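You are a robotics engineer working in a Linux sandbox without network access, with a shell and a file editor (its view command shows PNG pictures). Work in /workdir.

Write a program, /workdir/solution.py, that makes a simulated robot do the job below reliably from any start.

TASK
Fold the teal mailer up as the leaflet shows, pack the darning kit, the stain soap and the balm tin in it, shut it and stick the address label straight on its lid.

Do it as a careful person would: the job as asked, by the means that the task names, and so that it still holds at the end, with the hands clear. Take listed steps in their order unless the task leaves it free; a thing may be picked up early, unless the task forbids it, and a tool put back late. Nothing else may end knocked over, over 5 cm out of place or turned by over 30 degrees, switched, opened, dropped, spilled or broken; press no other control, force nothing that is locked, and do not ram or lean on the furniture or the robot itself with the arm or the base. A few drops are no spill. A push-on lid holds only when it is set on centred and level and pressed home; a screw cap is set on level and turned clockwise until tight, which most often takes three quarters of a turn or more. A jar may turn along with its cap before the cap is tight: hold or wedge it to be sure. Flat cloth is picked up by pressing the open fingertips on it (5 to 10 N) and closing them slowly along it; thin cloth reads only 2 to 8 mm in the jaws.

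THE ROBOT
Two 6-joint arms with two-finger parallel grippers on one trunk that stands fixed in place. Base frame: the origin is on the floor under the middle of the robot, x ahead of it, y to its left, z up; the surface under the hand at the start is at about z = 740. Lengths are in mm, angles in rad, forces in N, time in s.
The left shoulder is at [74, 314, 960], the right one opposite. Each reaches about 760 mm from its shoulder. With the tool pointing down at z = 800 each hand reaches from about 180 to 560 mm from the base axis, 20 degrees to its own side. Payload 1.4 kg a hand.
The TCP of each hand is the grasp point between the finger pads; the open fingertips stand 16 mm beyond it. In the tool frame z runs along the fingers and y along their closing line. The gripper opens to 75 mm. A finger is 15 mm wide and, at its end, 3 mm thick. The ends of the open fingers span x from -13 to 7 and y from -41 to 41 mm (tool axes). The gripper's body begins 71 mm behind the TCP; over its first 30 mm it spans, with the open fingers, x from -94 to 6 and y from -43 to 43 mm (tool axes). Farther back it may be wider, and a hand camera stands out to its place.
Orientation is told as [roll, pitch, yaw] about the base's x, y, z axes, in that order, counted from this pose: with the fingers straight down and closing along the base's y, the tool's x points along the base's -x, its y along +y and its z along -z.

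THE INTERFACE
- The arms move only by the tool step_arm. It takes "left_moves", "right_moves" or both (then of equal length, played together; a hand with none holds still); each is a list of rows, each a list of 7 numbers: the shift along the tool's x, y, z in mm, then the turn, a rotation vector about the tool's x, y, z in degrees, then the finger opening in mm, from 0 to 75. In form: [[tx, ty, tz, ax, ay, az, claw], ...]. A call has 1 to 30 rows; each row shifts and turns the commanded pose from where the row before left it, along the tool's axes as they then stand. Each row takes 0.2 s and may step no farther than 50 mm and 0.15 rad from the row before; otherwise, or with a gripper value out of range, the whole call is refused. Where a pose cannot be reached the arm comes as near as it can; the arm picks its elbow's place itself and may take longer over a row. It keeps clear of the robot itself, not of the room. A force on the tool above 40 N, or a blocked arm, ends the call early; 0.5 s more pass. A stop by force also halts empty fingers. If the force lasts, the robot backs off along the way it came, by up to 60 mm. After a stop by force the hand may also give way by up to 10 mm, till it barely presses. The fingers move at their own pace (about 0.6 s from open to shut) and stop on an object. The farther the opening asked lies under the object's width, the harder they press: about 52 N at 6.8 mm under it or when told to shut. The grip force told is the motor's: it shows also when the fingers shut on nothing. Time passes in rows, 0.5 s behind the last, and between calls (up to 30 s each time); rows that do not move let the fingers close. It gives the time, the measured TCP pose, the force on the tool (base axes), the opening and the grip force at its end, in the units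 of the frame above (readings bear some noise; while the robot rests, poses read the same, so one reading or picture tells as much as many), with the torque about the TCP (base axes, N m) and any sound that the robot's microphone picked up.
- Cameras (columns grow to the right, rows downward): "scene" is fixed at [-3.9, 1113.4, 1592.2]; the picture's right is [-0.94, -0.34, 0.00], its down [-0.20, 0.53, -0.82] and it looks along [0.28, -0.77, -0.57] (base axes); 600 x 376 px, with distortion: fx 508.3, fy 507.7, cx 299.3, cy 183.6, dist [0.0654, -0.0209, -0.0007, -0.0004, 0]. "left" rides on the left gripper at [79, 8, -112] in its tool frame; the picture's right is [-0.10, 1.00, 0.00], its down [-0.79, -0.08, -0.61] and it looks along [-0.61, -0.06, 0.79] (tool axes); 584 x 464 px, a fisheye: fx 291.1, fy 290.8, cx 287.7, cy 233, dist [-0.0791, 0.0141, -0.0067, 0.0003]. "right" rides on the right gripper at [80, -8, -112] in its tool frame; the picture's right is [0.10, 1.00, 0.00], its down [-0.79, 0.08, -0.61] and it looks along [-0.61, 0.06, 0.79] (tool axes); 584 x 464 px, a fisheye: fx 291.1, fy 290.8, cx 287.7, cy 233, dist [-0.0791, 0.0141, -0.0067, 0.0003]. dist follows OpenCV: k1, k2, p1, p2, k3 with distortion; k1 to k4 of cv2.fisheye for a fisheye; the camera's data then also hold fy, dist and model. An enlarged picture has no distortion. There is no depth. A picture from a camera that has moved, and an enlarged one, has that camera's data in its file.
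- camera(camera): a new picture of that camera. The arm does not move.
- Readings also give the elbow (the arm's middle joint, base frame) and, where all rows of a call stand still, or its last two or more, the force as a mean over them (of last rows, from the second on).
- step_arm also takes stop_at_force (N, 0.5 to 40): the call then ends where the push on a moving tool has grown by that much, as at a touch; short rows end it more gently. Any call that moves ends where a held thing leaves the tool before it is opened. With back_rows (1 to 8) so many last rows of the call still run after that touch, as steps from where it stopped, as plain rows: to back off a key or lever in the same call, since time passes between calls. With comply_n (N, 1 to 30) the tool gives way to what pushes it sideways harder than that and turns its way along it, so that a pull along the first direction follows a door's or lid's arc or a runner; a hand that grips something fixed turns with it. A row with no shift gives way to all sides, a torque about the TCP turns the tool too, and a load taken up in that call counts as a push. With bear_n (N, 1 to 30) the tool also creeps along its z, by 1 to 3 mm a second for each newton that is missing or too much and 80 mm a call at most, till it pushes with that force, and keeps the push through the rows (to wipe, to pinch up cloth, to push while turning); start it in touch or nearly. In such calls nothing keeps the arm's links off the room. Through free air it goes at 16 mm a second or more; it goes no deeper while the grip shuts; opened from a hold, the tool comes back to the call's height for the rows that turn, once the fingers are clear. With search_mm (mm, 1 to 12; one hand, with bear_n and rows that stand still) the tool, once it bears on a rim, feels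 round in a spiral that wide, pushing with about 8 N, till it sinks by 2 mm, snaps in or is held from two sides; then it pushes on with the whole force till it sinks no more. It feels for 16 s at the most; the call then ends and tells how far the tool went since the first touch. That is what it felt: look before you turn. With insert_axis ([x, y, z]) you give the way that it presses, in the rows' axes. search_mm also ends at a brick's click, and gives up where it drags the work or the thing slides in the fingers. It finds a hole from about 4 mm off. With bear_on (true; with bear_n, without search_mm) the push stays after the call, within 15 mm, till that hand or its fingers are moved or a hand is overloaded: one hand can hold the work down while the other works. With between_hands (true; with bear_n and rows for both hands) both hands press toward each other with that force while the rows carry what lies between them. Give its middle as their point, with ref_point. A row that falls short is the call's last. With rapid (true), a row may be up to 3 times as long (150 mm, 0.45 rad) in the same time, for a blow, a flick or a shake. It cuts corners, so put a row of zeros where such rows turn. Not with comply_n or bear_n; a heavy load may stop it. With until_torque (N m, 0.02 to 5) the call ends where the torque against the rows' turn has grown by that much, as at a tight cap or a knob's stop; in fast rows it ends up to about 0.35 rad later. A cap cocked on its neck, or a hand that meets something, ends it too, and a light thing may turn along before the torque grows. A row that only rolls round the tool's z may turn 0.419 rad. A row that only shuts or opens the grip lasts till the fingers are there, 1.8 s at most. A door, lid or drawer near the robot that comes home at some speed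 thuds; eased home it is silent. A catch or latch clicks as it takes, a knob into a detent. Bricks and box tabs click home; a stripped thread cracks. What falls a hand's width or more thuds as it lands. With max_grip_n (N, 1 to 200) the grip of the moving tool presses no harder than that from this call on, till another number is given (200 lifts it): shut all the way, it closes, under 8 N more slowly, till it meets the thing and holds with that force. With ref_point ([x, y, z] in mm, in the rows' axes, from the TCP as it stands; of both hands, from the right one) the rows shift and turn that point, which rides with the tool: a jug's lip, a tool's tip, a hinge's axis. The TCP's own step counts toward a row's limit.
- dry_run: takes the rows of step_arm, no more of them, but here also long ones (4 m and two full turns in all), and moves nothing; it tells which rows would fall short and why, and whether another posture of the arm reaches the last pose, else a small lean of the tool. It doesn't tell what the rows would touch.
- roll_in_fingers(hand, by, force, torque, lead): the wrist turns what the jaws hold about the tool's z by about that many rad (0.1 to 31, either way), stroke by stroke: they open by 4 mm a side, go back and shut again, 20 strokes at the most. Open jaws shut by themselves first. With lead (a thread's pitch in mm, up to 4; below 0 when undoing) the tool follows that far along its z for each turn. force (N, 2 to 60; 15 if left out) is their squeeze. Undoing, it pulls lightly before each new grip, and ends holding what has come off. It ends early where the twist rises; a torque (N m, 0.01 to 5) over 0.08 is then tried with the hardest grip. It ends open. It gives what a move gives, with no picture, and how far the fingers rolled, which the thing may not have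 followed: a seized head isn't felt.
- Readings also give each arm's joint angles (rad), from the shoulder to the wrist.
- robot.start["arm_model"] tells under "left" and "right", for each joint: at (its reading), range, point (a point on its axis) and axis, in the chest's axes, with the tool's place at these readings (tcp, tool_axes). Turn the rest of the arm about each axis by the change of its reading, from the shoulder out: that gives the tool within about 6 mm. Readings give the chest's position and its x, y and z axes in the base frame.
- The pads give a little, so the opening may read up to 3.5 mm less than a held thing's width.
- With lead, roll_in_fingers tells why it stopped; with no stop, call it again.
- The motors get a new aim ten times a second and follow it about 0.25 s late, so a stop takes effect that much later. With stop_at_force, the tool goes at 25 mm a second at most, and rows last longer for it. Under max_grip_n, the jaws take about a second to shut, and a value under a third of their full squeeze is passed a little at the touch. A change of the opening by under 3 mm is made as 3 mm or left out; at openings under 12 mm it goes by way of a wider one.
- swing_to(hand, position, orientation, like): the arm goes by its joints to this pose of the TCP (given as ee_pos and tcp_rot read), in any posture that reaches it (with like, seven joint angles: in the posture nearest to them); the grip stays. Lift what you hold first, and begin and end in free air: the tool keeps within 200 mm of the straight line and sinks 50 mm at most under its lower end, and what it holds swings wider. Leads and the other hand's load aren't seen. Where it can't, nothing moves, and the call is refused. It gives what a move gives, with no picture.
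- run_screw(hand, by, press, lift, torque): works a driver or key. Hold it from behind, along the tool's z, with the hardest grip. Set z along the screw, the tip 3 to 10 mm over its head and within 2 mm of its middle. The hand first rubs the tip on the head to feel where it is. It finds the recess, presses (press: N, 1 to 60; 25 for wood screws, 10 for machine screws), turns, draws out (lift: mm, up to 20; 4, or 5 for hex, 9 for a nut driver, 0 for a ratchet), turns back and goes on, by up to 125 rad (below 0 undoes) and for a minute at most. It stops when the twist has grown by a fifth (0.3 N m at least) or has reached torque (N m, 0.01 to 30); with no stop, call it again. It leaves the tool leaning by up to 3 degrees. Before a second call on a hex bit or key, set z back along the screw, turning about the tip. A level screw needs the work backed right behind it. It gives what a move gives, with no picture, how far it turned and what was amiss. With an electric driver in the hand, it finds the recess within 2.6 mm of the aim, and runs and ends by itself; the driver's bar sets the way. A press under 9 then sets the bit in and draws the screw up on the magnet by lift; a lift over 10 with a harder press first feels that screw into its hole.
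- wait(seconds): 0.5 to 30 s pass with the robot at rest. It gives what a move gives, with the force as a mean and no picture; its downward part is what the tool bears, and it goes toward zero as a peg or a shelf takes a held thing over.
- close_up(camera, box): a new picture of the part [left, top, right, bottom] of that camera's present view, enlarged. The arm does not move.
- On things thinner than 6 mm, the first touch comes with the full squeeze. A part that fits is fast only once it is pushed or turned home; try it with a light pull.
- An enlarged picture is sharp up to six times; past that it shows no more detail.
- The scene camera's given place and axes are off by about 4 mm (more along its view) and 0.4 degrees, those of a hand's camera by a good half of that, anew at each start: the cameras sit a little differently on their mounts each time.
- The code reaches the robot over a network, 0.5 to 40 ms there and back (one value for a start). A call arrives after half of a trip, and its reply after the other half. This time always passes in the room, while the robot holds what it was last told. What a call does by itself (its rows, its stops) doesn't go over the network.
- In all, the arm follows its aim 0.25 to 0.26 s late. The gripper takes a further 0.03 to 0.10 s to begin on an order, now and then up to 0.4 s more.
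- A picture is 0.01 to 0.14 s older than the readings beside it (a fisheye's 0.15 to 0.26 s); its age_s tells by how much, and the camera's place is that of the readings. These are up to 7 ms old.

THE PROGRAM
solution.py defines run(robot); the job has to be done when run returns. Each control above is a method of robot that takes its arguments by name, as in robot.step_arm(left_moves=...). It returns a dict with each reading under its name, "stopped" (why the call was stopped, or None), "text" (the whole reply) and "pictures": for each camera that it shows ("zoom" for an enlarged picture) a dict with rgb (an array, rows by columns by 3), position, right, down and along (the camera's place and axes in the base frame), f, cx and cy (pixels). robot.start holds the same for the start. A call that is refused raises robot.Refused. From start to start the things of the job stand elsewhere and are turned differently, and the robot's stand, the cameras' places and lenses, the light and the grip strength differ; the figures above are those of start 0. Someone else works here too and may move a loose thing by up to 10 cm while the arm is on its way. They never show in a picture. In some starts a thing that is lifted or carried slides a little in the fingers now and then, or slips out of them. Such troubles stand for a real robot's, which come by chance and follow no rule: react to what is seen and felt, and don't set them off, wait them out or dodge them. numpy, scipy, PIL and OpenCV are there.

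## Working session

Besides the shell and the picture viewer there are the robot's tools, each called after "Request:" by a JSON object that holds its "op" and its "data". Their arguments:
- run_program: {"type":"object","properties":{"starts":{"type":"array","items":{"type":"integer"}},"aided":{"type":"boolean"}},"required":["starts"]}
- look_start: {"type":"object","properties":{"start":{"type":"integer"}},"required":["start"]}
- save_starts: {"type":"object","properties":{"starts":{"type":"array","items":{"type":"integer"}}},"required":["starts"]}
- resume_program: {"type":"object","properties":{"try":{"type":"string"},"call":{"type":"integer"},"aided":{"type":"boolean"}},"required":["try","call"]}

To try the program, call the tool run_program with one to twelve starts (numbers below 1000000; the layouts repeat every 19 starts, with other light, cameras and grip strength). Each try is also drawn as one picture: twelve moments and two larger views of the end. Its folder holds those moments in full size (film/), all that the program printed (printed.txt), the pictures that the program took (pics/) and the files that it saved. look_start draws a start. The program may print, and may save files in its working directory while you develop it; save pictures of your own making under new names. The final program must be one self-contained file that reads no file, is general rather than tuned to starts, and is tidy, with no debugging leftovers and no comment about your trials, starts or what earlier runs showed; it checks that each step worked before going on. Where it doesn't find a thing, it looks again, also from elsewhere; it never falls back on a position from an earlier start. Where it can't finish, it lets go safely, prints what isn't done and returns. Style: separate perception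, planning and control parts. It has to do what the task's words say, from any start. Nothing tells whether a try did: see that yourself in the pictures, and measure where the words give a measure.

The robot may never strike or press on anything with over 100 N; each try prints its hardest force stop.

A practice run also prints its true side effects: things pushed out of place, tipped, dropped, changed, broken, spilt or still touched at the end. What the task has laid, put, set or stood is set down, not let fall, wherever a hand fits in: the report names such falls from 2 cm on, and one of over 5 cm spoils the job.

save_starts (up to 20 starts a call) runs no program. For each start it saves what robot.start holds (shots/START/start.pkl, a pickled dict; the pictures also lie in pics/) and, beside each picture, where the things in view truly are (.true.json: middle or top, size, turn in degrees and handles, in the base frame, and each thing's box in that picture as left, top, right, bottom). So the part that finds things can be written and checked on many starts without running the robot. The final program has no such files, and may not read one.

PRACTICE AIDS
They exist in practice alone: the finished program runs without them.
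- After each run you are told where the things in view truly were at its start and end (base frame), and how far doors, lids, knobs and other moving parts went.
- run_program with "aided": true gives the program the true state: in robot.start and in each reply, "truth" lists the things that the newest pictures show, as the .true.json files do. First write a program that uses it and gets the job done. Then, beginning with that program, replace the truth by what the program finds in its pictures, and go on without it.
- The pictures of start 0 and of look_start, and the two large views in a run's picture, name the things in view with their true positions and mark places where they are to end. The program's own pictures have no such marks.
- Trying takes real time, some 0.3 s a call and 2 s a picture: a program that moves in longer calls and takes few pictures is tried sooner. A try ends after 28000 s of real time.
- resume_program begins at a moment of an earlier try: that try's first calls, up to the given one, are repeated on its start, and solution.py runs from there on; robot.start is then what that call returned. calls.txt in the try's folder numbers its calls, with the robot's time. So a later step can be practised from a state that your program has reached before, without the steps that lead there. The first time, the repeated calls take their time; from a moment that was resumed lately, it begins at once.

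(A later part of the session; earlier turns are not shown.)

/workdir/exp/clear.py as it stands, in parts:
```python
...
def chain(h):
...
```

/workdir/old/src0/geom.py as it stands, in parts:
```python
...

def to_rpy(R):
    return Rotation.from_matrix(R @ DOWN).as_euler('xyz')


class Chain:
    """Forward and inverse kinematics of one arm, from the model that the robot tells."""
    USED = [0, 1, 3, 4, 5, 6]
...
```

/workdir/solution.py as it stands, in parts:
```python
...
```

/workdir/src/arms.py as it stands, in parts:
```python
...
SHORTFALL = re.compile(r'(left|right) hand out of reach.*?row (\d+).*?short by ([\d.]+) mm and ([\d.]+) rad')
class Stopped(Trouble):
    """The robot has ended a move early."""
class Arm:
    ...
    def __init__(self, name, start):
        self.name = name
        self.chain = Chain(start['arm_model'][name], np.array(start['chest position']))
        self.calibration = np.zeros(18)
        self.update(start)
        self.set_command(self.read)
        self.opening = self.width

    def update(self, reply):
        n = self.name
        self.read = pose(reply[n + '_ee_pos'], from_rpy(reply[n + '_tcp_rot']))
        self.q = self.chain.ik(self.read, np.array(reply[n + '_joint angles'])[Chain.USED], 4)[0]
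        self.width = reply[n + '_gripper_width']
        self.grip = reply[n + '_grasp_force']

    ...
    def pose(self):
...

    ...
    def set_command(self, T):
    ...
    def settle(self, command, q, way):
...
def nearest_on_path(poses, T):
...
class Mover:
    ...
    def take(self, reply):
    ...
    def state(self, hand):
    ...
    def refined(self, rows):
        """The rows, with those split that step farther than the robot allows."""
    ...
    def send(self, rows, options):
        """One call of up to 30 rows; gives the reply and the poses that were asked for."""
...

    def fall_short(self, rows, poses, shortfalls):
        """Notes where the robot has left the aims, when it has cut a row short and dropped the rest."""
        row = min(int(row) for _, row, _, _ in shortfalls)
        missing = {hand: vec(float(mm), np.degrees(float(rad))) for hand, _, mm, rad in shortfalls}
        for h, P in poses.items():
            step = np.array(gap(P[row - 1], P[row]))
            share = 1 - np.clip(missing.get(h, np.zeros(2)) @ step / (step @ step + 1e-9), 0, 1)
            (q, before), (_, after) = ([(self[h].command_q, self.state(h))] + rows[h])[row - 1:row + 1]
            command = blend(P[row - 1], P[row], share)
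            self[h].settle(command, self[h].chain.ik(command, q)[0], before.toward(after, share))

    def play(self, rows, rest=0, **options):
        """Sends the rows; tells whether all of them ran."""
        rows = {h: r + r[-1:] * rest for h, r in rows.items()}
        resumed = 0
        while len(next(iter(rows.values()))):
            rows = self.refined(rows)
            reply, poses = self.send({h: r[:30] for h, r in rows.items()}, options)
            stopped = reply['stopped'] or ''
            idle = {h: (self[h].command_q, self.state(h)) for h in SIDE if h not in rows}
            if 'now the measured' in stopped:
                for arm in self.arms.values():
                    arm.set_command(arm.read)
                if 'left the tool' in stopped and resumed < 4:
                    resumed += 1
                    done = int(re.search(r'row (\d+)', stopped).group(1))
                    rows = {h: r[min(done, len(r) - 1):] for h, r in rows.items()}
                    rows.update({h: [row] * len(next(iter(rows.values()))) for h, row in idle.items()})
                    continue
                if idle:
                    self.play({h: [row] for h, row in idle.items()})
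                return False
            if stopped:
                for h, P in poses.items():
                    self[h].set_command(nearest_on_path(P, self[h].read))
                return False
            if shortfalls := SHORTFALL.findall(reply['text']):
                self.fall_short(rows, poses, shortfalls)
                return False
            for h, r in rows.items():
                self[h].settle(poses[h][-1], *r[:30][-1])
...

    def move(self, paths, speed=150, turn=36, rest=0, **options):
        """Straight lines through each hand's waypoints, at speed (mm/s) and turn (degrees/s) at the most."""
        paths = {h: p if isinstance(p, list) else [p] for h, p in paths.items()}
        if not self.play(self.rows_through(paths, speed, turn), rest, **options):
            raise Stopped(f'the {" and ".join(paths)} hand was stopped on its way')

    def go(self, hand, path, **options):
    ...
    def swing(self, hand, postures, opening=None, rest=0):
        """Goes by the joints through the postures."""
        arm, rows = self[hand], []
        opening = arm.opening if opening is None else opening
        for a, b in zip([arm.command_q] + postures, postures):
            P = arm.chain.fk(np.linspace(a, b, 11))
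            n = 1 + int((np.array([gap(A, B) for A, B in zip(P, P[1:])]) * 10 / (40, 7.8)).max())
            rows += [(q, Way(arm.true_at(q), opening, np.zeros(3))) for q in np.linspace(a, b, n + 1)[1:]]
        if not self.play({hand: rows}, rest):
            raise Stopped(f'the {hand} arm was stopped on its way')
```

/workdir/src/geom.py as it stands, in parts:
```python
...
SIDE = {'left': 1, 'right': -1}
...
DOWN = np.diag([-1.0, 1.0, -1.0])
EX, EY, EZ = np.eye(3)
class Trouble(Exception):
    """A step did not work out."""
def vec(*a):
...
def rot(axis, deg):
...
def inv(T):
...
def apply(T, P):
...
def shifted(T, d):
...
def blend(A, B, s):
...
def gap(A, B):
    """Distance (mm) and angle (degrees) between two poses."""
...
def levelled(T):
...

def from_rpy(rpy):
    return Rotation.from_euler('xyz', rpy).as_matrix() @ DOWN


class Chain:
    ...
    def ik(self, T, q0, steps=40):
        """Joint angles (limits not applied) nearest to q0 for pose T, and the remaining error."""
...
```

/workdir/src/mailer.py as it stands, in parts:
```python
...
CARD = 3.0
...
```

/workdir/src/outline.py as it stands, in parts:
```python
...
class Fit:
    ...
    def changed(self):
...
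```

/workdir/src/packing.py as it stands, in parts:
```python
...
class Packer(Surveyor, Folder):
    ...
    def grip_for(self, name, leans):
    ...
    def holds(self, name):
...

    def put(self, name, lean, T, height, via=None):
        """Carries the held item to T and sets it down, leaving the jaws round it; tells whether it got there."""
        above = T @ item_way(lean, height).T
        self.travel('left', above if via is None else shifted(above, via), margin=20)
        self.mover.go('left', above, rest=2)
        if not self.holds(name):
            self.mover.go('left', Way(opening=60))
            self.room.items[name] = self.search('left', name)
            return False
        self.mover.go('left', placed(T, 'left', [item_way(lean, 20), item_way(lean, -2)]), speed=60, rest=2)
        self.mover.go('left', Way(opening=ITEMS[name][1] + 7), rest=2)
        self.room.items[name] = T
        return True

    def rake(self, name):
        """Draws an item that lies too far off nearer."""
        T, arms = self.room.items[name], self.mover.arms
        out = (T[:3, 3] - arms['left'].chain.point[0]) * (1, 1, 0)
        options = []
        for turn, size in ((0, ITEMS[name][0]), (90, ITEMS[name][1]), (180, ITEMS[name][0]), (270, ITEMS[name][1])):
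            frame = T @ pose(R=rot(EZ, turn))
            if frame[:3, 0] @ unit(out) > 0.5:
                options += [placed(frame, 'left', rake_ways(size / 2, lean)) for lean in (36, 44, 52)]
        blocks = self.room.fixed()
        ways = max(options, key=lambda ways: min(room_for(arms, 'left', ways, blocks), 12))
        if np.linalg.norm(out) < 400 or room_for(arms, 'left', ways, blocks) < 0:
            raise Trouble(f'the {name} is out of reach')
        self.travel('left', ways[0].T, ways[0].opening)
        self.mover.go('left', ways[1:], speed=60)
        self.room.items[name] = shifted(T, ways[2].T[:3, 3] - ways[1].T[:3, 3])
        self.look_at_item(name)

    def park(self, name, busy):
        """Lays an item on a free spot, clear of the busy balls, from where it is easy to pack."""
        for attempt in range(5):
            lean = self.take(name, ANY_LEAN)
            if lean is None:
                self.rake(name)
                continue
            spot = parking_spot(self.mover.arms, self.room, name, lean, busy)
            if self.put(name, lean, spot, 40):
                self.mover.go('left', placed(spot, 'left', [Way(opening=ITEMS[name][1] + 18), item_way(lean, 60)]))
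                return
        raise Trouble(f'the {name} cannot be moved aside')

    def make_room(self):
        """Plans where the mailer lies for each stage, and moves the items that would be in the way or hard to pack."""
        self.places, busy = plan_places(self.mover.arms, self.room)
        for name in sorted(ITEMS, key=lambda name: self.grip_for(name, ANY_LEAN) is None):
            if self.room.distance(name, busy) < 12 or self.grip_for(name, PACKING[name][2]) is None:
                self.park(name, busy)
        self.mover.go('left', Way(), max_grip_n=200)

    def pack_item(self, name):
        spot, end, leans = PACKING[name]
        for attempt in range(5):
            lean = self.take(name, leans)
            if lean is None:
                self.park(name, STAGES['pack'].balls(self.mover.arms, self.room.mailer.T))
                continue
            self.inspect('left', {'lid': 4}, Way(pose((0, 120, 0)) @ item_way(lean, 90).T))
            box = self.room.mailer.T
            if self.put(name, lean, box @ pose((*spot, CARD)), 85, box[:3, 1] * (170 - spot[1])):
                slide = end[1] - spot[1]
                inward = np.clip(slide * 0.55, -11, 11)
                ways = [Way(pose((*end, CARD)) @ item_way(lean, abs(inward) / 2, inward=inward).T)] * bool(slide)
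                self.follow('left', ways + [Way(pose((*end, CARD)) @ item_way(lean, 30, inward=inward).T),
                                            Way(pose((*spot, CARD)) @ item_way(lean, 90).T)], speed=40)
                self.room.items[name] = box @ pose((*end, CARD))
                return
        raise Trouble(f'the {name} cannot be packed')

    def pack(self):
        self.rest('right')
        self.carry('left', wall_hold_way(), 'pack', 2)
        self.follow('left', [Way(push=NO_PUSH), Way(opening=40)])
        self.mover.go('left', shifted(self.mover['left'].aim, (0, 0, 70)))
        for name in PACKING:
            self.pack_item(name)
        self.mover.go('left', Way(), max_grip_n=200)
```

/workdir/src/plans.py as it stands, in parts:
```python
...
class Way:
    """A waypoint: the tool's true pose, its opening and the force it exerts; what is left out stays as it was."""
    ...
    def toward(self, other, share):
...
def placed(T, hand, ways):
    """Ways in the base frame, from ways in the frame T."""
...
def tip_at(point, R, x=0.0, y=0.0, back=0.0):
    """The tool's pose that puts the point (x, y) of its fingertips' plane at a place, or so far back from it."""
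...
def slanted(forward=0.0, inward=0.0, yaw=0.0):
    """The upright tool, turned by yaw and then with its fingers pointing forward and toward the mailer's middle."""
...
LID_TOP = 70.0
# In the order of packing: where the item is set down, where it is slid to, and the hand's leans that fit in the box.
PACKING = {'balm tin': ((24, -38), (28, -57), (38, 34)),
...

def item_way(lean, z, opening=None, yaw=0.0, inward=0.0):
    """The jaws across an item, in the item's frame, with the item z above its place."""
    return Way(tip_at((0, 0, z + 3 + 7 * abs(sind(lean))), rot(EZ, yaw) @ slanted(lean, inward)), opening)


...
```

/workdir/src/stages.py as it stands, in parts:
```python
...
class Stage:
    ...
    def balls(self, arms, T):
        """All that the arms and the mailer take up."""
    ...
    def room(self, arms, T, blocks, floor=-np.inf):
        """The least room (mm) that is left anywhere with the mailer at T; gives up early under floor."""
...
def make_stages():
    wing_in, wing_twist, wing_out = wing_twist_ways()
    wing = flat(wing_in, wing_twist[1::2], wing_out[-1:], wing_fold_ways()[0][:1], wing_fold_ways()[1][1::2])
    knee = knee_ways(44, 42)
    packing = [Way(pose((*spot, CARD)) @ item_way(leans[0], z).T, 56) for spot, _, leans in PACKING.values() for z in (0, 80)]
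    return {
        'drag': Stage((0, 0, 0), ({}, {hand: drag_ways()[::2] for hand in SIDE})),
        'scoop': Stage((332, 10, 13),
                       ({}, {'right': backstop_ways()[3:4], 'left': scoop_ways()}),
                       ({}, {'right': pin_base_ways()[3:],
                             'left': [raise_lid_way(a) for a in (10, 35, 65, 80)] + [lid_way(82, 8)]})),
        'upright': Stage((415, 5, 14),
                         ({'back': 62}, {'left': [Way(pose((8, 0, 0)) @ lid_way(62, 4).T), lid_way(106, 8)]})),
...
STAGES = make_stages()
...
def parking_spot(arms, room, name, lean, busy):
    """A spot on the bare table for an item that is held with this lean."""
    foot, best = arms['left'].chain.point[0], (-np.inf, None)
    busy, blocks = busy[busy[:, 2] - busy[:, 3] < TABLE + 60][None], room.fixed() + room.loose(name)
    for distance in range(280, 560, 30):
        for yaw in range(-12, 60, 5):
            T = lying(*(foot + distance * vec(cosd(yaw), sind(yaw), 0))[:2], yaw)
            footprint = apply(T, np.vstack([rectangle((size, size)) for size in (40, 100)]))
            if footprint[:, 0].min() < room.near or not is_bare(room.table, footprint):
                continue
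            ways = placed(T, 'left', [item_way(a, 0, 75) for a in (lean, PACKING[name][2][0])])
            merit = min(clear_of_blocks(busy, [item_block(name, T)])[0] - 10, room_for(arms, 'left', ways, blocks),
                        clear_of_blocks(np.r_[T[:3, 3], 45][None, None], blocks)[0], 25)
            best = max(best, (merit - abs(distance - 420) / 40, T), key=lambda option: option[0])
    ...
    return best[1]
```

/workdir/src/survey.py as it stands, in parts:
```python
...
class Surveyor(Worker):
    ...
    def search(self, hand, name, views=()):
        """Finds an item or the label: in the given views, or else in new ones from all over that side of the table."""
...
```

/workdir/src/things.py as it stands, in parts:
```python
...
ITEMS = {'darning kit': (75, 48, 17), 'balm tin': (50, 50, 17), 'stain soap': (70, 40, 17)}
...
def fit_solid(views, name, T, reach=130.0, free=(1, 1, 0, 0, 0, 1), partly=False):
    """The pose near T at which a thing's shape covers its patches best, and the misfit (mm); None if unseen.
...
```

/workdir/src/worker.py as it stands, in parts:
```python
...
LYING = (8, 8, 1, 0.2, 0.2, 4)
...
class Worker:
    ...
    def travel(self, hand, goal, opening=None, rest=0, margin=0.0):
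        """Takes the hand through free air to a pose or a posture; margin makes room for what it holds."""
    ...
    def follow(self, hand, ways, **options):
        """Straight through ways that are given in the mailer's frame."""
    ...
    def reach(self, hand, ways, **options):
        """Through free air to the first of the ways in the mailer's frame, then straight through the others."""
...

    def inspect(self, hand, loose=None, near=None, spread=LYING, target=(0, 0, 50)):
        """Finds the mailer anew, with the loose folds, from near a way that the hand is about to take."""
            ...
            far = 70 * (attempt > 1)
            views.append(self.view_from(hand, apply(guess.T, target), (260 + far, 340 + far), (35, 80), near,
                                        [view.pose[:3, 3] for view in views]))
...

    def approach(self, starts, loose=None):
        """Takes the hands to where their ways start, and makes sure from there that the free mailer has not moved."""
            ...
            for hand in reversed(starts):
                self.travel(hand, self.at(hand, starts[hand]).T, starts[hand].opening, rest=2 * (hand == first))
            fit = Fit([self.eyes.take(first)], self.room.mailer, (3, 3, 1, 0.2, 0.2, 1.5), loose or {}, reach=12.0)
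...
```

```bash
cd /workdir && grep -n "def from_rpy" -A4 src/geom.py && python3 - <<'E'
def sub(f,a,b,n=1):
    s=open(f).read(); assert a in s,(f,a); open(f,'w').write(s.replace(a,b) if n==0 else s.replace(a,b,n))
def between(f,a,b,new):
    s=open(f).read(); i=s.index(a); j=s.index(b,i) if b else len(s); open(f,'w').write(s[:i]+new+s[j:])
s=open('src/geom.py').read(); i=s.index('def from_rpy'); j=s.index('\n\n\n',i)
open('src/geom.py','w').write(s[:j]+'''


def to_rpy(R):
    M = R @ DOWN.T
    return np.arctan2(M[2, 1], M[2, 2]), -np.arcsin(M[2, 0]), np.arctan2(M[1, 0], M[0, 0])'''+s[j:])
A='src/arms.py'
sub(A,"        self.opening = self.width\n","        self.opening, self.in_doubt = self.width, False\n")
sub(A,'''        self.width = reply[n + '_gripper_width']
''','''        self.joints, self.width = reply[n + '_joint angles'], reply[n + '_gripper_width']
''')
between(A,"    def fall_short","    def move(",'''    def fall_short(self, rows, poses, shortfalls):
        """Notes where the robot has left the aims, when it has cut a row short and dropped the rest; gives that row."""
        row = min(int(row) for _, row, _, _ in shortfalls)
        missing = {hand: vec(float(mm), np.degrees(float(rad))) for hand, _, mm, rad in shortfalls}
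        for h, P in poses.items():
            arm, step = self[h], np.array(gap(P[row - 1], P[row]))
            share = 1 - np.clip(missing.get(h, np.zeros(2)) @ step / (step @ step + 1e-9), 0, 1)
            (q, before), (_, after) = ([(arm.command_q, self.state(h))] + rows[h])[row - 1:row + 1]
            command = blend(P[row - 1], P[row], share)
            arm.settle(command, arm.chain.ik(command, q)[0], before.toward(after, share))
            arm.in_doubt |= h in missing
        return row

    def play(self, rows, rest=0, **options):
        """Sends the rows; tells whether all of them ran. It goes on where a held thing has left or a row was a little short."""
        rows = {h: r + r[-1:] * rest for h, r in rows.items()}
        resumed = 0
        while len(next(iter(rows.values()))):
            rows = self.refined(rows)
            reply, poses = self.send({h: r[:30] for h, r in rows.items()}, options)
            stopped, shortfalls = reply['stopped'] or '', SHORTFALL.findall(reply['text'])
            idle = {h: (self[h].command_q, self.state(h)) for h in SIDE if h not in rows}
            if 'now the measured' in stopped:
                for arm in self.arms.values():
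                    arm.set_command(arm.read)
                if 'left the tool' not in stopped or resumed > 3:
                    if idle:
                        self.play({h: [row] for h, row in idle.items()})
                    return False
                done = int(re.search(r'row (\\d+)', stopped).group(1))
                rows.update({h: [row] * len(next(iter(rows.values()))) for h, row in idle.items()})
            elif shortfalls:
                done = self.fall_short(rows, poses, shortfalls)
                if resumed > 3 or any(float(mm) > 6 or float(rad) > 0.07 for _, _, mm, rad in shortfalls):
                    return False
            elif stopped or 'out of reach' in reply['text']:
                for h, P in poses.items():
                    self[h].set_command(nearest_on_path(P, self[h].read))
                    self[h].in_doubt = True
                return False
            else:
                for h, r in rows.items():
                    self[h].settle(poses[h][-1], *r[:30][-1])
                rows = {h: r[30:] for h, r in rows.items()}
                continue
            resumed += 1
            rows = {h: r[min(done, len(r) - 1):] for h, r in rows.items()}
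        return True

''')
sub(A,'''            raise Stopped(f'the {hand} arm was stopped on its way')
''','''            raise Stopped(f'the {hand} arm was stopped on its way')
        if arm.in_doubt:
            self.confirm_aim(arm)

    def confirm_aim(self, arm):
        """Tells the robot an arm's aim outright, since rows only add to an aim that it may have changed."""
        try:
            self.take(self.robot.swing_to(hand=arm.name, position=arm.command[:3, 3].tolist(), like=list(arm.joints),
                                          orientation=[float(a) for a in to_rpy(arm.command[:3, :3])]))
            arm.in_doubt = False
        except self.robot.Refused:
            pass
''')
P='src/plans.py'
between(P,"# In the order of packing","def item_way",'''# In the order of packing: where the item is set down in the box, and the hand's leans that fit in there.
PACKING = {'darning kit': (pose((0, 30, CARD)), (27, 23, 32)),
           'stain soap': (pose((0, -26, CARD)), (27, 23, 32)),
           'balm tin': (pose((8, -4, CARD + 4), rot(EZ, -70) @ rot(EX, 10)), (20, 16, 25))}
CLEAR_OF_WINGS = 76.0


''')
sub(P,'''def item_way(lean, z, opening=None, yaw=0.0, inward=0.0):''','''def item_way(lean, z, opening=None, yaw=0.0):''')
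sub(P,"rot(EZ, yaw) @ slanted(lean, inward)), opening)\n",'''rot(EZ, yaw) @ slanted(lean)), opening)


def shove_ways(y, width):
    """The shut fingertips go down beside an item that lies at y in the box, and push it toward its wall."""
    start, end = abs(y) - width / 2 - 15, CLEAR_OF_WINGS - width - 4
    points = (start, 90), (start, 30), (start, CARD + 2), (end, CARD + 2), (end - 10, 12), (end - 14, 90)
    return [Way(tip_at((3, np.sign(y) * p, z), slanted(27)), 0) for p, z in points]
''')
sub('src/stages.py',"packing = [Way(pose((*spot, CARD)) @ item_way(leans[0], z).T, 56) for spot, _, leans in PACKING.values() for z in (0, 80)]",
"packing = [Way(spot @ item_way(leans[0], z).T, 56) for spot, leans in PACKING.values() for z in (0, 80)]")
sub('src/stages.py',"PACKING[name][2][0]","PACKING[name][1][0]")
K='src/packing.py'
sub(K,"self.grip_for(name, PACKING[name][2])","self.grip_for(name, PACKING[name][1])")
between(K,"    def put(","    def rake(",'''    def still_holds(self, name):
        """Where the item has slipped out of the jaws, finds it again."""
        if self.holds(name):
            return True
        self.mover.go('left', Way(opening=60))
        self.room.items[name] = self.search('left', name)
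        return False

    def put(self, name, lean, T, height):
        """Sets the held item down at T from above, and lifts the jaws off it; tells whether it got there."""
        self.mover.go('left', T @ item_way(lean, height).T, rest=1)
        if not self.still_holds(name):
            return False
        self.mover.go('left', placed(T, 'left', [item_way(lean, 20), item_way(lean, -2)]), speed=60, rest=2)
        self.mover.go('left', Way(opening=ITEMS[name][1] + 9), rest=2)
        self.mover.go('left', placed(T, 'left', [item_way(lean, 24), item_way(lean, height)]), speed=60)
        self.room.items[name] = levelled(T)
        return True

''')
sub(K,'''            if self.put(name, lean, spot, 40):
                self.mover.go('left', placed(spot, 'left', [Way(opening=ITEMS[name][1] + 18), item_way(lean, 60)]))
                return
''','''            self.travel('left', spot @ item_way(lean, 50).T, margin=20)
            if self.put(name, lean, spot, 50):
                return
''')
between(K,"    def pack_item","    def pack(",'''    def in_box(self, name):
        """Where an item lies in the box; None while it is outside."""
        place = apply(inv(self.room.mailer.T), self.room.items[name][:3, 3])
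        return place if (np.abs(place[:2]) < (62, 94)).all() else None

    def look_into_box(self):
        """Finds the box anew, and the items that should be in it."""
        packed, before = [name for name in self.room.items if self.in_box(name) is not None], self.room.mailer.T
        views = self.inspect('left', {'lid': 4}, slopes=(70, 88)).views
        for name in packed:
            expected = self.room.mailer.T @ inv(before) @ self.room.items[name]
            T, misfit = fit_solid(views, name, expected, 70, partly=True)
            self.room.items[name] = T if misfit < 8 else self.search('left', name)

    def shove_aside(self, name):
        """Pushes a packed item toward its wall, as far as the lid's wing allows."""
        width = ITEMS[name][1]
        for attempt in range(2):
            place = self.in_box(name)
            if place is None or not 10 < abs(place[1]) < CLEAR_OF_WINGS - width / 2 - 5:
                return
            ways = shove_ways(place[1], width)
            self.reach('left', ways[:2])
            self.follow('left', ways[2:4], speed=40, rest=2)
            self.follow('left', ways[4:], speed=80)
            self.room.items[name] = self.room.mailer.T @ pose((0, np.sign(place[1]) * (CLEAR_OF_WINGS - width / 2), CARD))
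            self.look_into_box()

    def place_in_box(self, name):
        """Where to set an item down; the tin goes in the middle between the other two."""
        spot = PACKING[name][0]
        if name == 'balm tin' and all(self.in_box(other) is not None for other in list(PACKING)[:2]):
            edges = [y - np.sign(y) * ITEMS[other][1] / 2 for other in list(PACKING)[:2] for y in [self.in_box(other)[1]]]
            spot = shifted(spot, (0, np.clip(np.mean(edges), -14, 8) - spot[1, 3], 0))
        return spot

    def pack_item(self, name):
        for attempt in range(6):
            if self.in_box(name) is not None:
                return
            lean = self.take(name, PACKING[name][1])
            if lean is None:
                self.park(name, STAGES['pack'].balls(self.mover.arms, self.room.mailer.T))
                continue
            spot = self.place_in_box(name)
            self.approach({'left': Way(shifted(spot @ item_way(lean, 100).T, (-10, 90, 0)))}, {'lid': 4}, margin=20)
            if self.put(name, lean, self.room.mailer.T @ spot, 90):
                self.look_into_box()
        raise Trouble(f'the {name} cannot be packed')

''')
sub(K,'''        for name in PACKING:
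            self.pack_item(name)
''','''        self.look_into_box()
        for name in PACKING:
            self.pack_item(name)
            if name != 'balm tin':
                self.shove_aside(name)
''')
W='src/worker.py'
sub(W,"spread=LYING, target=(0, 0, 50)):","spread=LYING, target=(0, 0, 50), slopes=(35, 80)):")
sub(W,"(260 + far, 340 + far), (35, 80), near,","(260 + far, 340 + far), slopes, near,")
sub(W,"def approach(self, starts, loose=None):","def approach(self, starts, loose=None, margin=0.0):")
sub(W,"starts[hand].opening, rest=2 * (hand == first))","starts[hand].opening, 2 * (hand == first), margin)")
E
grep -n "def levelled" -A4 src/geom.py; grep -n "room.items" src/*.py | grep -v packing.py
```

```text
112:def from_rpy(rpy):
113-    return Rotation.from_euler('xyz', rpy).as_matrix() @ DOWN
114-
115-
116-class Chain:
108:def levelled(T):
109-    return lying(*T[:2, 3], heading(T))
110-
111-
112-def from_rpy(rpy):
src/survey.py:72:            room.items[name] = self.search('left', name, views)
```

```bash
cd /workdir && python3 build.py dev && wc -l src/*.py solution.py && cat src/packing.py && cat hooks.py
```

```text
2617 lines
   249 src/arms.py
   127 src/body.py
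    92 src/camera.py
    91 src/closing.py
   109 src/eyes.py
   215 src/folding.py
   201 src/geom.py
    19 src/job.py
    76 src/labelling.py
    70 src/mailer.py
   153 src/outline.py
   172 src/packing.py
   339 src/plans.py
    73 src/room.py
   236 src/stages.py
    72 src/survey.py
   160 src/things.py
   128 src/worker.py
  2617 solution.py
  5199 total
import numpy as np
from survey import *
from folding import *

ANY_LEAN = (20, 0, 35, 48, -15)


class Packer(Surveyor, Folder):
    """Handles the three items, with the left hand."""

    def obstacles(self, name):
        flat = self.fold('back') < 20
        return self.room.fixed() + self.room.loose(name) + ([] if flat else self.room.mailer.blocks())

    def grip_for(self, name, leans):
        return best_grip(self.mover.arms, name, self.room.items[name], leans, self.obstacles(name))

    def look_at_item(self, name, view=None):
        """Updates an item's pose from the given view, else from above it, else by a search; gives how far off it was."""
        before = self.room.items[name]
        T, misfit = (None, np.inf) if view is None else fit_solid([view], name, before)
        if misfit > 3:
            T, misfit = fit_solid([self.view_from('left', before[:3, 3], (260, 360), (50, 90))], name, before)
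        T = T if misfit < 4 else self.search('left', name)
        turn = 0 if name == 'balm tin' else wrap(heading(T) - heading(before), 180)
        self.room.items[name] = pose(T[:3, 3], rot(EZ, heading(before) + turn))
        return np.hypot(*gap(before, self.room.items[name]))

    def holds(self, name):
        return -7 < self.mover['left'].width - ITEMS[name][1] < 5

    def take(self, name, leans):
        """Picks an item up; gives the hand's lean, or None where none of the leans will do."""
        wide = ITEMS[name][1] + 22
        for attempt in range(6):
            grip = self.grip_for(name, leans)
            if grip is None:
                return None
            lean, yaw = grip
            self.travel('left', self.room.items[name] @ item_way(lean, 65, yaw=yaw).T, wide, rest=2)
            above = self.mover['left'].aim
            if self.look_at_item(name, self.eyes.take('left')) > 12 or self.mover['left'].aim is not above:
                continue
            down = placed(self.room.items[name], 'left', [item_way(lean, z, yaw=yaw) for z in (30, 0)])
            self.mover.go('left', down, speed=80, rest=1)
            self.mover.go('left', Way(opening=0), rest=6, max_grip_n=14)
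            self.mover.go('left', [down[0], above], speed=80, rest=1)
            if self.holds(name):
                del self.room.items[name]
                return lean
            self.mover.go('left', [down[1], Way(opening=wide), above], speed=80)
        raise Trouble(f'the {name} cannot be picked up')

    def still_holds(self, name):
        """Where the item has slipped out of the jaws, finds it again."""
        if self.holds(name):
            return True
        self.mover.go('left', Way(opening=60))
        self.room.items[name] = self.search('left', name)
        return False

    def put(self, name, lean, T, height):
        """Sets the held item down at T from above, and lifts the jaws off it; tells whether it got there."""
        self.mover.go('left', T @ item_way(lean, height).T, rest=1)
        if not self.still_holds(name):
            return False
        self.mover.go('left', placed(T, 'left', [item_way(lean, 20), item_way(lean, -2)]), speed=60, rest=2)
        self.mover.go('left', Way(opening=ITEMS[name][1] + 9), rest=2)
        self.mover.go('left', placed(T, 'left', [item_way(lean, 24), item_way(lean, height)]), speed=60)
        self.room.items[name] = levelled(T)
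        return True

    def rake(self, name):
        """Draws an item that lies too far off nearer."""
        T, arms = self.room.items[name], self.mover.arms
        out = (T[:3, 3] - arms['left'].chain.point[0]) * (1, 1, 0)
        options = []
        for turn, size in ((0, ITEMS[name][0]), (90, ITEMS[name][1]), (180, ITEMS[name][0]), (270, ITEMS[name][1])):
            frame = T @ pose(R=rot(EZ, turn))
            if frame[:3, 0] @ unit(out) > 0.5:
                options += [placed(frame, 'left', rake_ways(size / 2, lean)) for lean in (36, 44, 52)]
        blocks = self.room.fixed()
        ways = max(options, key=lambda ways: min(room_for(arms, 'left', ways, blocks), 12))
        if np.linalg.norm(out) < 400 or room_for(arms, 'left', ways, blocks) < 0:
            raise Trouble(f'the {name} is out of reach')
        self.travel('left', ways[0].T, ways[0].opening)
        self.mover.go('left', ways[1:], speed=60)
        self.room.items[name] = shifted(T, ways[2].T[:3, 3] - ways[1].T[:3, 3])
        self.look_at_item(name)

    def park(self, name, busy):
        """Lays an item on a free spot, clear of the busy balls, from where it is easy to pack."""
        for attempt in range(5):
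            lean = self.take(name, ANY_LEAN)
            if lean is None:
                self.rake(name)
                continue
            spot = parking_spot(self.mover.arms, self.room, name, lean, busy)
            self.travel('left', spot @ item_way(lean, 50).T, margin=20)
            if self.put(name, lean, spot, 50):
                return
        raise Trouble(f'the {name} cannot be moved aside')

    def make_room(self):
        """Plans where the mailer lies for each stage, and moves the items that would be in the way or hard to pack."""
        self.places, busy = plan_places(self.mover.arms, self.room)
        for name in sorted(ITEMS, key=lambda name: self.grip_for(name, ANY_LEAN) is None):
            if self.room.distance(name, busy) < 12 or self.grip_for(name, PACKING[name][1]) is None:
                self.park(name, busy)
        self.mover.go('left', Way(), max_grip_n=200)

    def in_box(self, name):
        """Where an item lies in the box; None while it is outside."""
        place = apply(inv(self.room.mailer.T), self.room.items[name][:3, 3])
        return place if (np.abs(place[:2]) < (62, 94)).all() else None

    def look_into_box(self):
        """Finds the box anew, and the items that should be in it."""
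        packed, before = [name for name in self.room.items if self.in_box(name) is not None], self.room.mailer.T
        views = self.inspect('left', {'lid': 4}, slopes=(70, 88)).views
        for name in packed:
            expected = self.room.mailer.T @ inv(before) @ self.room.items[name]
            T, misfit = fit_solid(views, name, expected, 70, partly=True)
            self.room.items[name] = T if misfit < 8 else self.search('left', name)

    def shove_aside(self, name):
        """Pushes a packed item toward its wall, as far as the lid's wing allows."""
        width = ITEMS[name][1]
        for attempt in range(2):
            place = self.in_box(name)
            if place is None or not 10 < abs(place[1]) < CLEAR_OF_WINGS - width / 2 - 5:
                return
            ways = shove_ways(place[1], width)
            self.reach('left', ways[:2])
            self.follow('left', ways[2:4], speed=40, rest=2)
            self.follow('left', ways[4:], speed=80)
            self.room.items[name] = self.room.mailer.T @ pose((0, np.sign(place[1]) * (CLEAR_OF_WINGS - width / 2), CARD))
            self.look_into_box()

    def place_in_box(self, name):
        """Where to set an item down; the tin goes in the middle between the other two."""
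        spot = PACKING[name][0]
        if name == 'balm tin' and all(self.in_box(other) is not None for other in list(PACKING)[:2]):
            edges = [y - np.sign(y) * ITEMS[other][1] / 2 for other in list(PACKING)[:2] for y in [self.in_box(other)[1]]]
            spot = shifted(spot, (0, np.clip(np.mean(edges), -14, 8) - spot[1, 3], 0))
        return spot

    def pack_item(self, name):
        for attempt in range(6):
            if self.in_box(name) is not None:
                return
            lean = self.take(name, PACKING[name][1])
            if lean is None:
                self.park(name, STAGES['pack'].balls(self.mover.arms, self.room.mailer.T))
                continue
            spot = self.place_in_box(name)
            self.approach({'left': Way(shifted(spot @ item_way(lean, 100).T, (-10, 90, 0)))}, {'lid': 4}, margin=20)
            if self.put(name, lean, self.room.mailer.T @ spot, 90):
                self.look_into_box()
        raise Trouble(f'the {name} cannot be packed')

    def pack(self):
        self.rest('right')
        self.carry('left', wall_hold_way(), 'pack', 2)
        self.follow('left', [Way(push=NO_PUSH), Way(opening=40)])
        self.mover.go('left', shifted(self.mover['left'].aim, (0, 0, 70)))
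        self.look_into_box()
        for name in PACKING:
            self.pack_item(name)
            if name != 'balm tin':
                self.shove_aside(name)
        self.mover.go('left', Way(), max_grip_n=200)
LAST = 20
_cal = Eyes.calibrate
def _calibrate(s, sightings, blank):
    T, size = _cal(s, sightings, blank); U = SPY.thing('teal mailer')
    say('calib', len(sightings), 'worst', np.sort(size)[-3:], 'gauge', _err(T, U))
    if U is not None: SPY.G = T @ inv(U)
    return T, size
Eyes.calibrate = _calibrate
def _dump(v): return dict(name=v.name, rgb=v.rgb, pose=v.pose, clear=v.clear > .5, f=v.f, centre=v.centre, dist=v.dist, fisheye=v.fisheye)
_acc = Worker.accept; NFIT = [0]
def _accept(s, fit, spread):
    U = SPY.thing('teal mailer'); f = SPY.folds(); NFIT[0] += 1
    say('  fit%d c%d v%d sup %.2f n%d' % (NFIT[0], SPY.calls, len(fit.views), fit.support, fit.hits.sum()), 'err', _err(fit.mailer.T, U),
        ' '.join('%s%.0f~%.0f/%s' % (_abbr(k), fit.mailer.folds[k], d, '%.0f' % f[k] if k in f else '?') for k, d in zip(fit.loose, fit.doubt[6:])), _where()[8:44])
    return _acc(s, fit, spread)
Worker.accept = _accept
_fm = fit_mailer; NFM = [0]
def fit_mailer(views, guess, spread, loose):
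    fit = _fm(views, guess, spread, loose)
    if SPY.job.room.feeder is not None:
        NFM[0] += 1; pickle.dump(dict(views=[_dump(v) for v in views], guess=(guess.T, guess.folds), spread=spread, loose=loose, fit=(fit.mailer.T, fit.mailer.folds), truth=(SPY.thing('teal mailer'), SPY.folds())), open('look%03d.pkl' % SPY.calls, 'wb'))
        if fit.support < .8 or fit.doubt[[0, 1, 5]].max() > 1: say('   weak c%d v%d sup %.2f' % (SPY.calls, len(views), fit.support), fit.doubt[[0, 1, 5]])
    return fit
_li = Packer.look_at_item
def _look_at_item(s, name, view=None):
    d = _li(s, name, view); say('  item', name, 'moved %.0f' % d, 'err', _err(s.room.items[name], SPY.thing(name), 180)); return d
Packer.look_at_item = _look_at_item
_pi = Worker.pinch
def _pinch(s, hand, a, b):
    r = _pi(s, hand, a, b); say('  pinch', hand, s.mover[hand].width, r); return r
Worker.pinch = _pinch
def after(job, spy, i):
    r = job.room
    if i == 0: say('far %.0f' % (r.far - apply(r.mailer.T, (316, 0, 0))[0]), 'label', _err(r.label, spy.thing('address label')), *['| ' + _err(T, spy.thing(n), 180) for n, T in r.items.items()])
    if i == 1: say('  places', *['%s %.0f,%.0f,%.0f' % (k, *T[:2, 3], heading(T)) for k, T in job.places.items()])
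def failed(job, spy):
    job.eyes.close_up(apply(job.room.mailer.T, (0, 0, 60)), 260)
    for h in SIDE: job.eyes.take(h)
VERBOSE = open('/workdir/verbose.txt').read().split() if os.path.exists('/workdir/verbose.txt') else []
_mv = Mover.move
def _move(s, paths, *a, **k):
    try: _mv(s, paths, *a, **k)
    finally:
        names = [f.name for f in traceback.extract_stack()]
        if any(v in names for v in VERBOSE):
            U = SPY.thing('teal mailer'); U = inv(SPY.job.room.mailer.T if U is None else U); line = [f.lineno for f in traceback.extract_stack() if f.name in VERBOSE][-1]
            say('    @%d c%d' % (line, SPY.calls), *['%s tip%s lag%s a%.0f w%.1f' % (h[0], np.round(apply(U @ s[h].pose, (0, 0, 16))), np.round(apply(U @ s[h].pose, (0, 0, 16)) - apply(U @ s[h].aim, (0, 0, 16))), gap(s[h].pose, s[h].aim)[1], s[h].width) for h in paths], SPY.brief()[5:])
Mover.move = _move
if os.path.exists('/tmp/x.py'): exec(open('/tmp/x.py').read())
if SPY.job.places:
    for _k, _s in STAGES.items(): SPY.job.places.setdefault(_k, lying(*_s.nominal))
_fsol = fit_solid
def fit_solid(views, name, T, *a, **k):
    R, m = _fsol(views, name, T, *a, **k)
    pickle.dump(dict(views=[dict(_dump(v), table=v.table) for v in views], name=name, T=T, a=a, k=k, fit=(R, m), truth=SPY.all.get('address label' if name == 'label' else name), G=SPY.G), open('solid%03d.pkl' % SPY.calls, 'wb'))
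    if name == 'label' and SPY.job.places: say('  label c%d misfit %.1f' % (SPY.calls, m), None if R is None else (np.round((inv(T) @ R)[:3, 3], 1), np.degrees(rotvec((inv(T) @ R)[:3, :3])), np.round(R[:3, 3]), round(heading(R), 1)), 'true', [(apply(SPY.G, t['centre']).round(), t['yaw'] + 90 + round(heading(SPY.G), 1), t['tilt']) for t in [SPY.all.get('address label')] if t], _where()[:40])
    return R, m
```

```bash
cd /workdir && cat src/job.py src/worker.py src/survey.py
```

```text
from functools import partial
from packing import *
from closing import *
from labelling import *


class Job(Packer, Closer, Labeller):
    def steps(self):
        def side(hand):
            return [partial(step, hand) for step in (self.fold_ears, self.raise_flap, self.roll_wall, self.lock_wall)]
        return [self.survey, self.make_room, self.drag_blank, self.grip_lid, self.crease_back_wall, self.raise_front_wall,
                *side('left'), self.change_hands, *side('right'), self.pack, self.crease_tuck, self.fold_wings, self.shut_lid,
                self.stick_label, self.smooth_label]


def run(robot):
    job = Job(robot)
    for step in job.steps():
        step()
import numpy as np
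from geom import *
from mailer import *
from arms import *
from body import *
from outline import *
from things import *
from eyes import *
from room import *
from plans import *
from stages import *

LYING = (8, 8, 1, 0.2, 0.2, 4)
SHOVED = (50, 50, 1, 0.2, 0.2, 15)
TIPPED = (10, 10, 6, 3, 6, 4)


class Worker:
    """Gets about and looks round."""

    def __init__(self, robot):
        self.mover = Mover(robot)
        self.eyes = Eyes(robot, self.mover)
        self.room = Room()
        self.places = {}

    def router(self, hand, opening=None, margin=0.0):
        other = self.mover[OTHER[hand]]
        opening = self.mover[hand].opening if opening is None else opening
        return Router(self.mover[hand], opening, taken_up(other, other.q, other.command_q, other.width),
                      [(T, half + margin) for T, half in self.room.blocks()])

    def travel(self, hand, goal, opening=None, rest=0, margin=0.0):
        """Takes the hand through free air to a pose or a posture; margin makes room for what it holds."""
        arm = self.mover[hand]
        if goal.shape == (4, 4):
            seed = arm.posture(goal)
            if seed is None or arm.chain.margin(seed) < 0:
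                raise Trouble(f'the {hand} hand cannot reach {np.round(goal[:3, 3])}')
            goal = arm.joints_for(goal, seed)[0]
        widest = max(arm.opening, opening or 0)
        for attempt in range(3):
            router = self.router(hand, widest, margin)
            try:
                return self.mover.swing(hand, router.route(arm.command_q, goal, 15 * attempt), opening, rest)
            except Stopped:
                if attempt == 2:
                    raise

    def rest(self, hand):
        """Takes the hand up and out of the way."""
        self.travel(hand, pose((270, SIDE[hand] * 400, TABLE + 230), DOWN))

    def at(self, hand, ways):
        return placed(self.room.mailer.T, hand, ways)

    def follow(self, hand, ways, **options):
        """Straight through ways that are given in the mailer's frame."""
        self.mover.go(hand, self.at(hand, ways), **options)

    def reach(self, hand, ways, **options):
        """Through free air to the first of the ways in the mailer's frame, then straight through the others."""
        self.travel(hand, self.at(hand, ways[0]).T, ways[0].opening)
        self.follow(hand, ways[1:] or ways, **options)

    def back_off(self, hand, opening, distance):
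        """Stops pushing, opens the jaws and draws the hand back along its fingers."""
        self.mover.go(hand, [Way(push=NO_PUSH), Way(opening=opening), self.mover[hand].aim @ pose((0, 0, -distance))])

    def pinch(self, hand, least, most):
        """Shuts the jaws; tells whether they hold something of the expected thickness."""
        self.mover.go(hand, Way(opening=0), rest=3)
        return least < self.mover[hand].width < most

    def expect(self, folds=None, T=None):
        self.room.mailer = self.room.mailer.changed(T, folds)

    def fold(self, name):
        return self.room.mailer.folds[name]

    def view_from(self, hand, target, distances, slopes, near=None, shun=(), size=45.0):
        """A picture of the target from a free posture, near the given one and away from the shunned eyes."""
        router = self.router(hand)
        near = self.mover[hand].q if near is None else near
        points = (vantage_points(router, target, distances, slopes, size=size)
                  or vantage_points(router, target, (200, 480), (25, 90), 900, size=size))
        points.sort(key=lambda p: router.distance(p[0], near) + sum(3 * max(0, 160 - np.linalg.norm(p[1] - e)) for e in shun))
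        for q, _ in points[:3]:
            try:
                self.travel(hand, q, rest=2)
                return self.eyes.take(hand)
            except Trouble:
                continue
        raise Trouble(f'the {hand} hand finds no place to look from')

    def accept(self, fit, spread):
        T = fit.mailer.T
        self.room.mailer = fit.mailer if spread is TIPPED else fit.mailer.changed(pose(T[:3, 3], rot(EZ, heading(T))))
        return fit

    def inspect(self, hand, loose=None, near=None, spread=LYING, target=(0, 0, 50), slopes=(35, 80)):
        """Finds the mailer anew, with the loose folds, from near a way that the hand is about to take."""
        guess, views, loose = self.room.mailer, [], loose or {}
        if spread is not TIPPED:
            guess = guess.changed(levelled(guess.T))
        near = None if near is None else self.mover[hand].posture(self.at(hand, near).T)
        for attempt in range(4):
            far = 70 * (attempt > 1)
            views.append(self.view_from(hand, apply(guess.T, target), (260 + far, 340 + far), slopes, near,
                                        [view.pose[:3, 3] for view in views]))
            fit = fit_mailer(views, guess, spread, loose)
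            if fit.support < 0.7 and spread is not TIPPED:
                fit = max(fit, fit_mailer(views, guess, SHOVED, loose), key=lambda f: f.support)
            if fit.support > 0.8 - 0.06 * attempt and fit.doubt[[0, 1, 5]].max() < 1 + 0.2 * attempt:
                return self.accept(fit, spread)
        raise Trouble('the mailer does not look as it should')

    def approach(self, starts, loose=None, margin=0.0):
        """Takes the hands to where their ways start, and makes sure from there that the free mailer has not moved."""
        first = next(iter(starts))
        for attempt in range(4):
            for hand in reversed(starts):
                self.travel(hand, self.at(hand, starts[hand]).T, starts[hand].opening, 2 * (hand == first), margin)
            fit = Fit([self.eyes.take(first)], self.room.mailer, (3, 3, 1, 0.2, 0.2, 1.5), loose or {}, reach=12.0)
            if fit.support > 0.6 - 0.1 * attempt:
                return self.accept(fit, LYING)
            self.inspect(first, loose, starts[first])
        raise Trouble('the mailer does not stay where it is')
import numpy as np
from worker import *


class Surveyor(Worker):
    """Finds the things on the table, and how the hands and cameras truly stand."""

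    def find_blank(self):
        views = self.eyes.first_views()
        for attempt in range(3):
            T = rough_blank(views)
            if T is not None:
                return T
            for hand, s in SIDE.items():
                lifted = shifted(self.mover[hand].aim, (0, 0, 20))
                self.mover.go(hand, [lifted, pose((300, s * (330 - 140 * attempt), lifted[2, 3]), DOWN)], rest=2)
            views = [self.eyes.take(name) for name in ('scene', *SIDE)]
        raise Trouble('the flat mailer is not to be seen')

    def sight_blank(self, view, sightings):
        spread = (25, 25, 15, 3, 3, 4) if view.name in SIDE else (20, 20, 8, 1, 1, 3)
        fit = fit_mailer([view], self.room.mailer, spread, {})
        if fit.support > 0.8 and fit.hits.sum() > 90:
            sightings.append(Sighting(view, fit))

    def calibrate(self):
        """Looks at the flat blank from many sides; gives the views that agree with each other."""
        room, eyes = self.room, self.eyes
        for attempt in range(3):
            sightings = []
            for hand in SIDE:
                self.rest(OTHER[hand])
                self.mover.go(hand, Way(opening=0))
                middle = apply(room.mailer.T, (60, 0, 0))
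                points = vantage_points(self.router(hand), middle, (270, 420), (35, 90), 900, attempt)
                for q in most_varied([q for q, _ in points], 10):
                    self.travel(hand, q, rest=2)
                    self.sight_blank(eyes.take(hand), sightings)
            self.rest('right')
            view = eyes.close_up(apply(room.mailer.T, (90, 0, 0)), 330)
            if view is not None:
                self.sight_blank(view, sightings)
            blank, misfits = eyes.calibrate(sightings, room.mailer.T)
            room.mailer = Mailer(blank)
            good = [s.view for s, m in zip(sightings, misfits) if m < 2.5]
            if all(sum(v.name == hand for v in good) >= 7 for hand in SIDE):
                return good
        raise Trouble('the cameras cannot be matched with the arms')

    def search(self, hand, name, views=()):
        """Finds an item or the label: in the given views, or else in new ones from all over that side of the table."""
        for spot in [None] * bool(views) + [(430, 350), (300, 480), (580, 400), (420, 560), (400, 100), (400, -150)]:
            if spot is not None:
                views = [self.view_from(hand, vec(spot[0], SIDE[hand] * spot[1], TABLE), (330, 420), (55, 90))]
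            T = rough_label(views) if name == 'label' else rough_item(views, name)
            if T is not None:
                T, misfit = fit_solid([self.view_from(hand, T[:3, 3], (240, 360), (55, 90))], name, T, 60)
                if misfit < 4:
                    return T
        raise Trouble(f'the {name} is not to be seen')

    def survey(self):
        room = self.room
        room.mailer = Mailer(self.find_blank())
        room.far = apply(room.mailer.T, (316, 0, 0))[0] + 30
        views = self.calibrate()
        self.eyes.learn_table(views, room.mailer.T)
        room.table = bare_table(views)
        room.near, room.far = room.mailer.T[0, 3] - 120, leaflet_foot(room.table, room.mailer.T)
        room.place_label(self.search('right', 'label', views))
        for name in ITEMS:
            room.items[name] = self.search('left', name, views)
```

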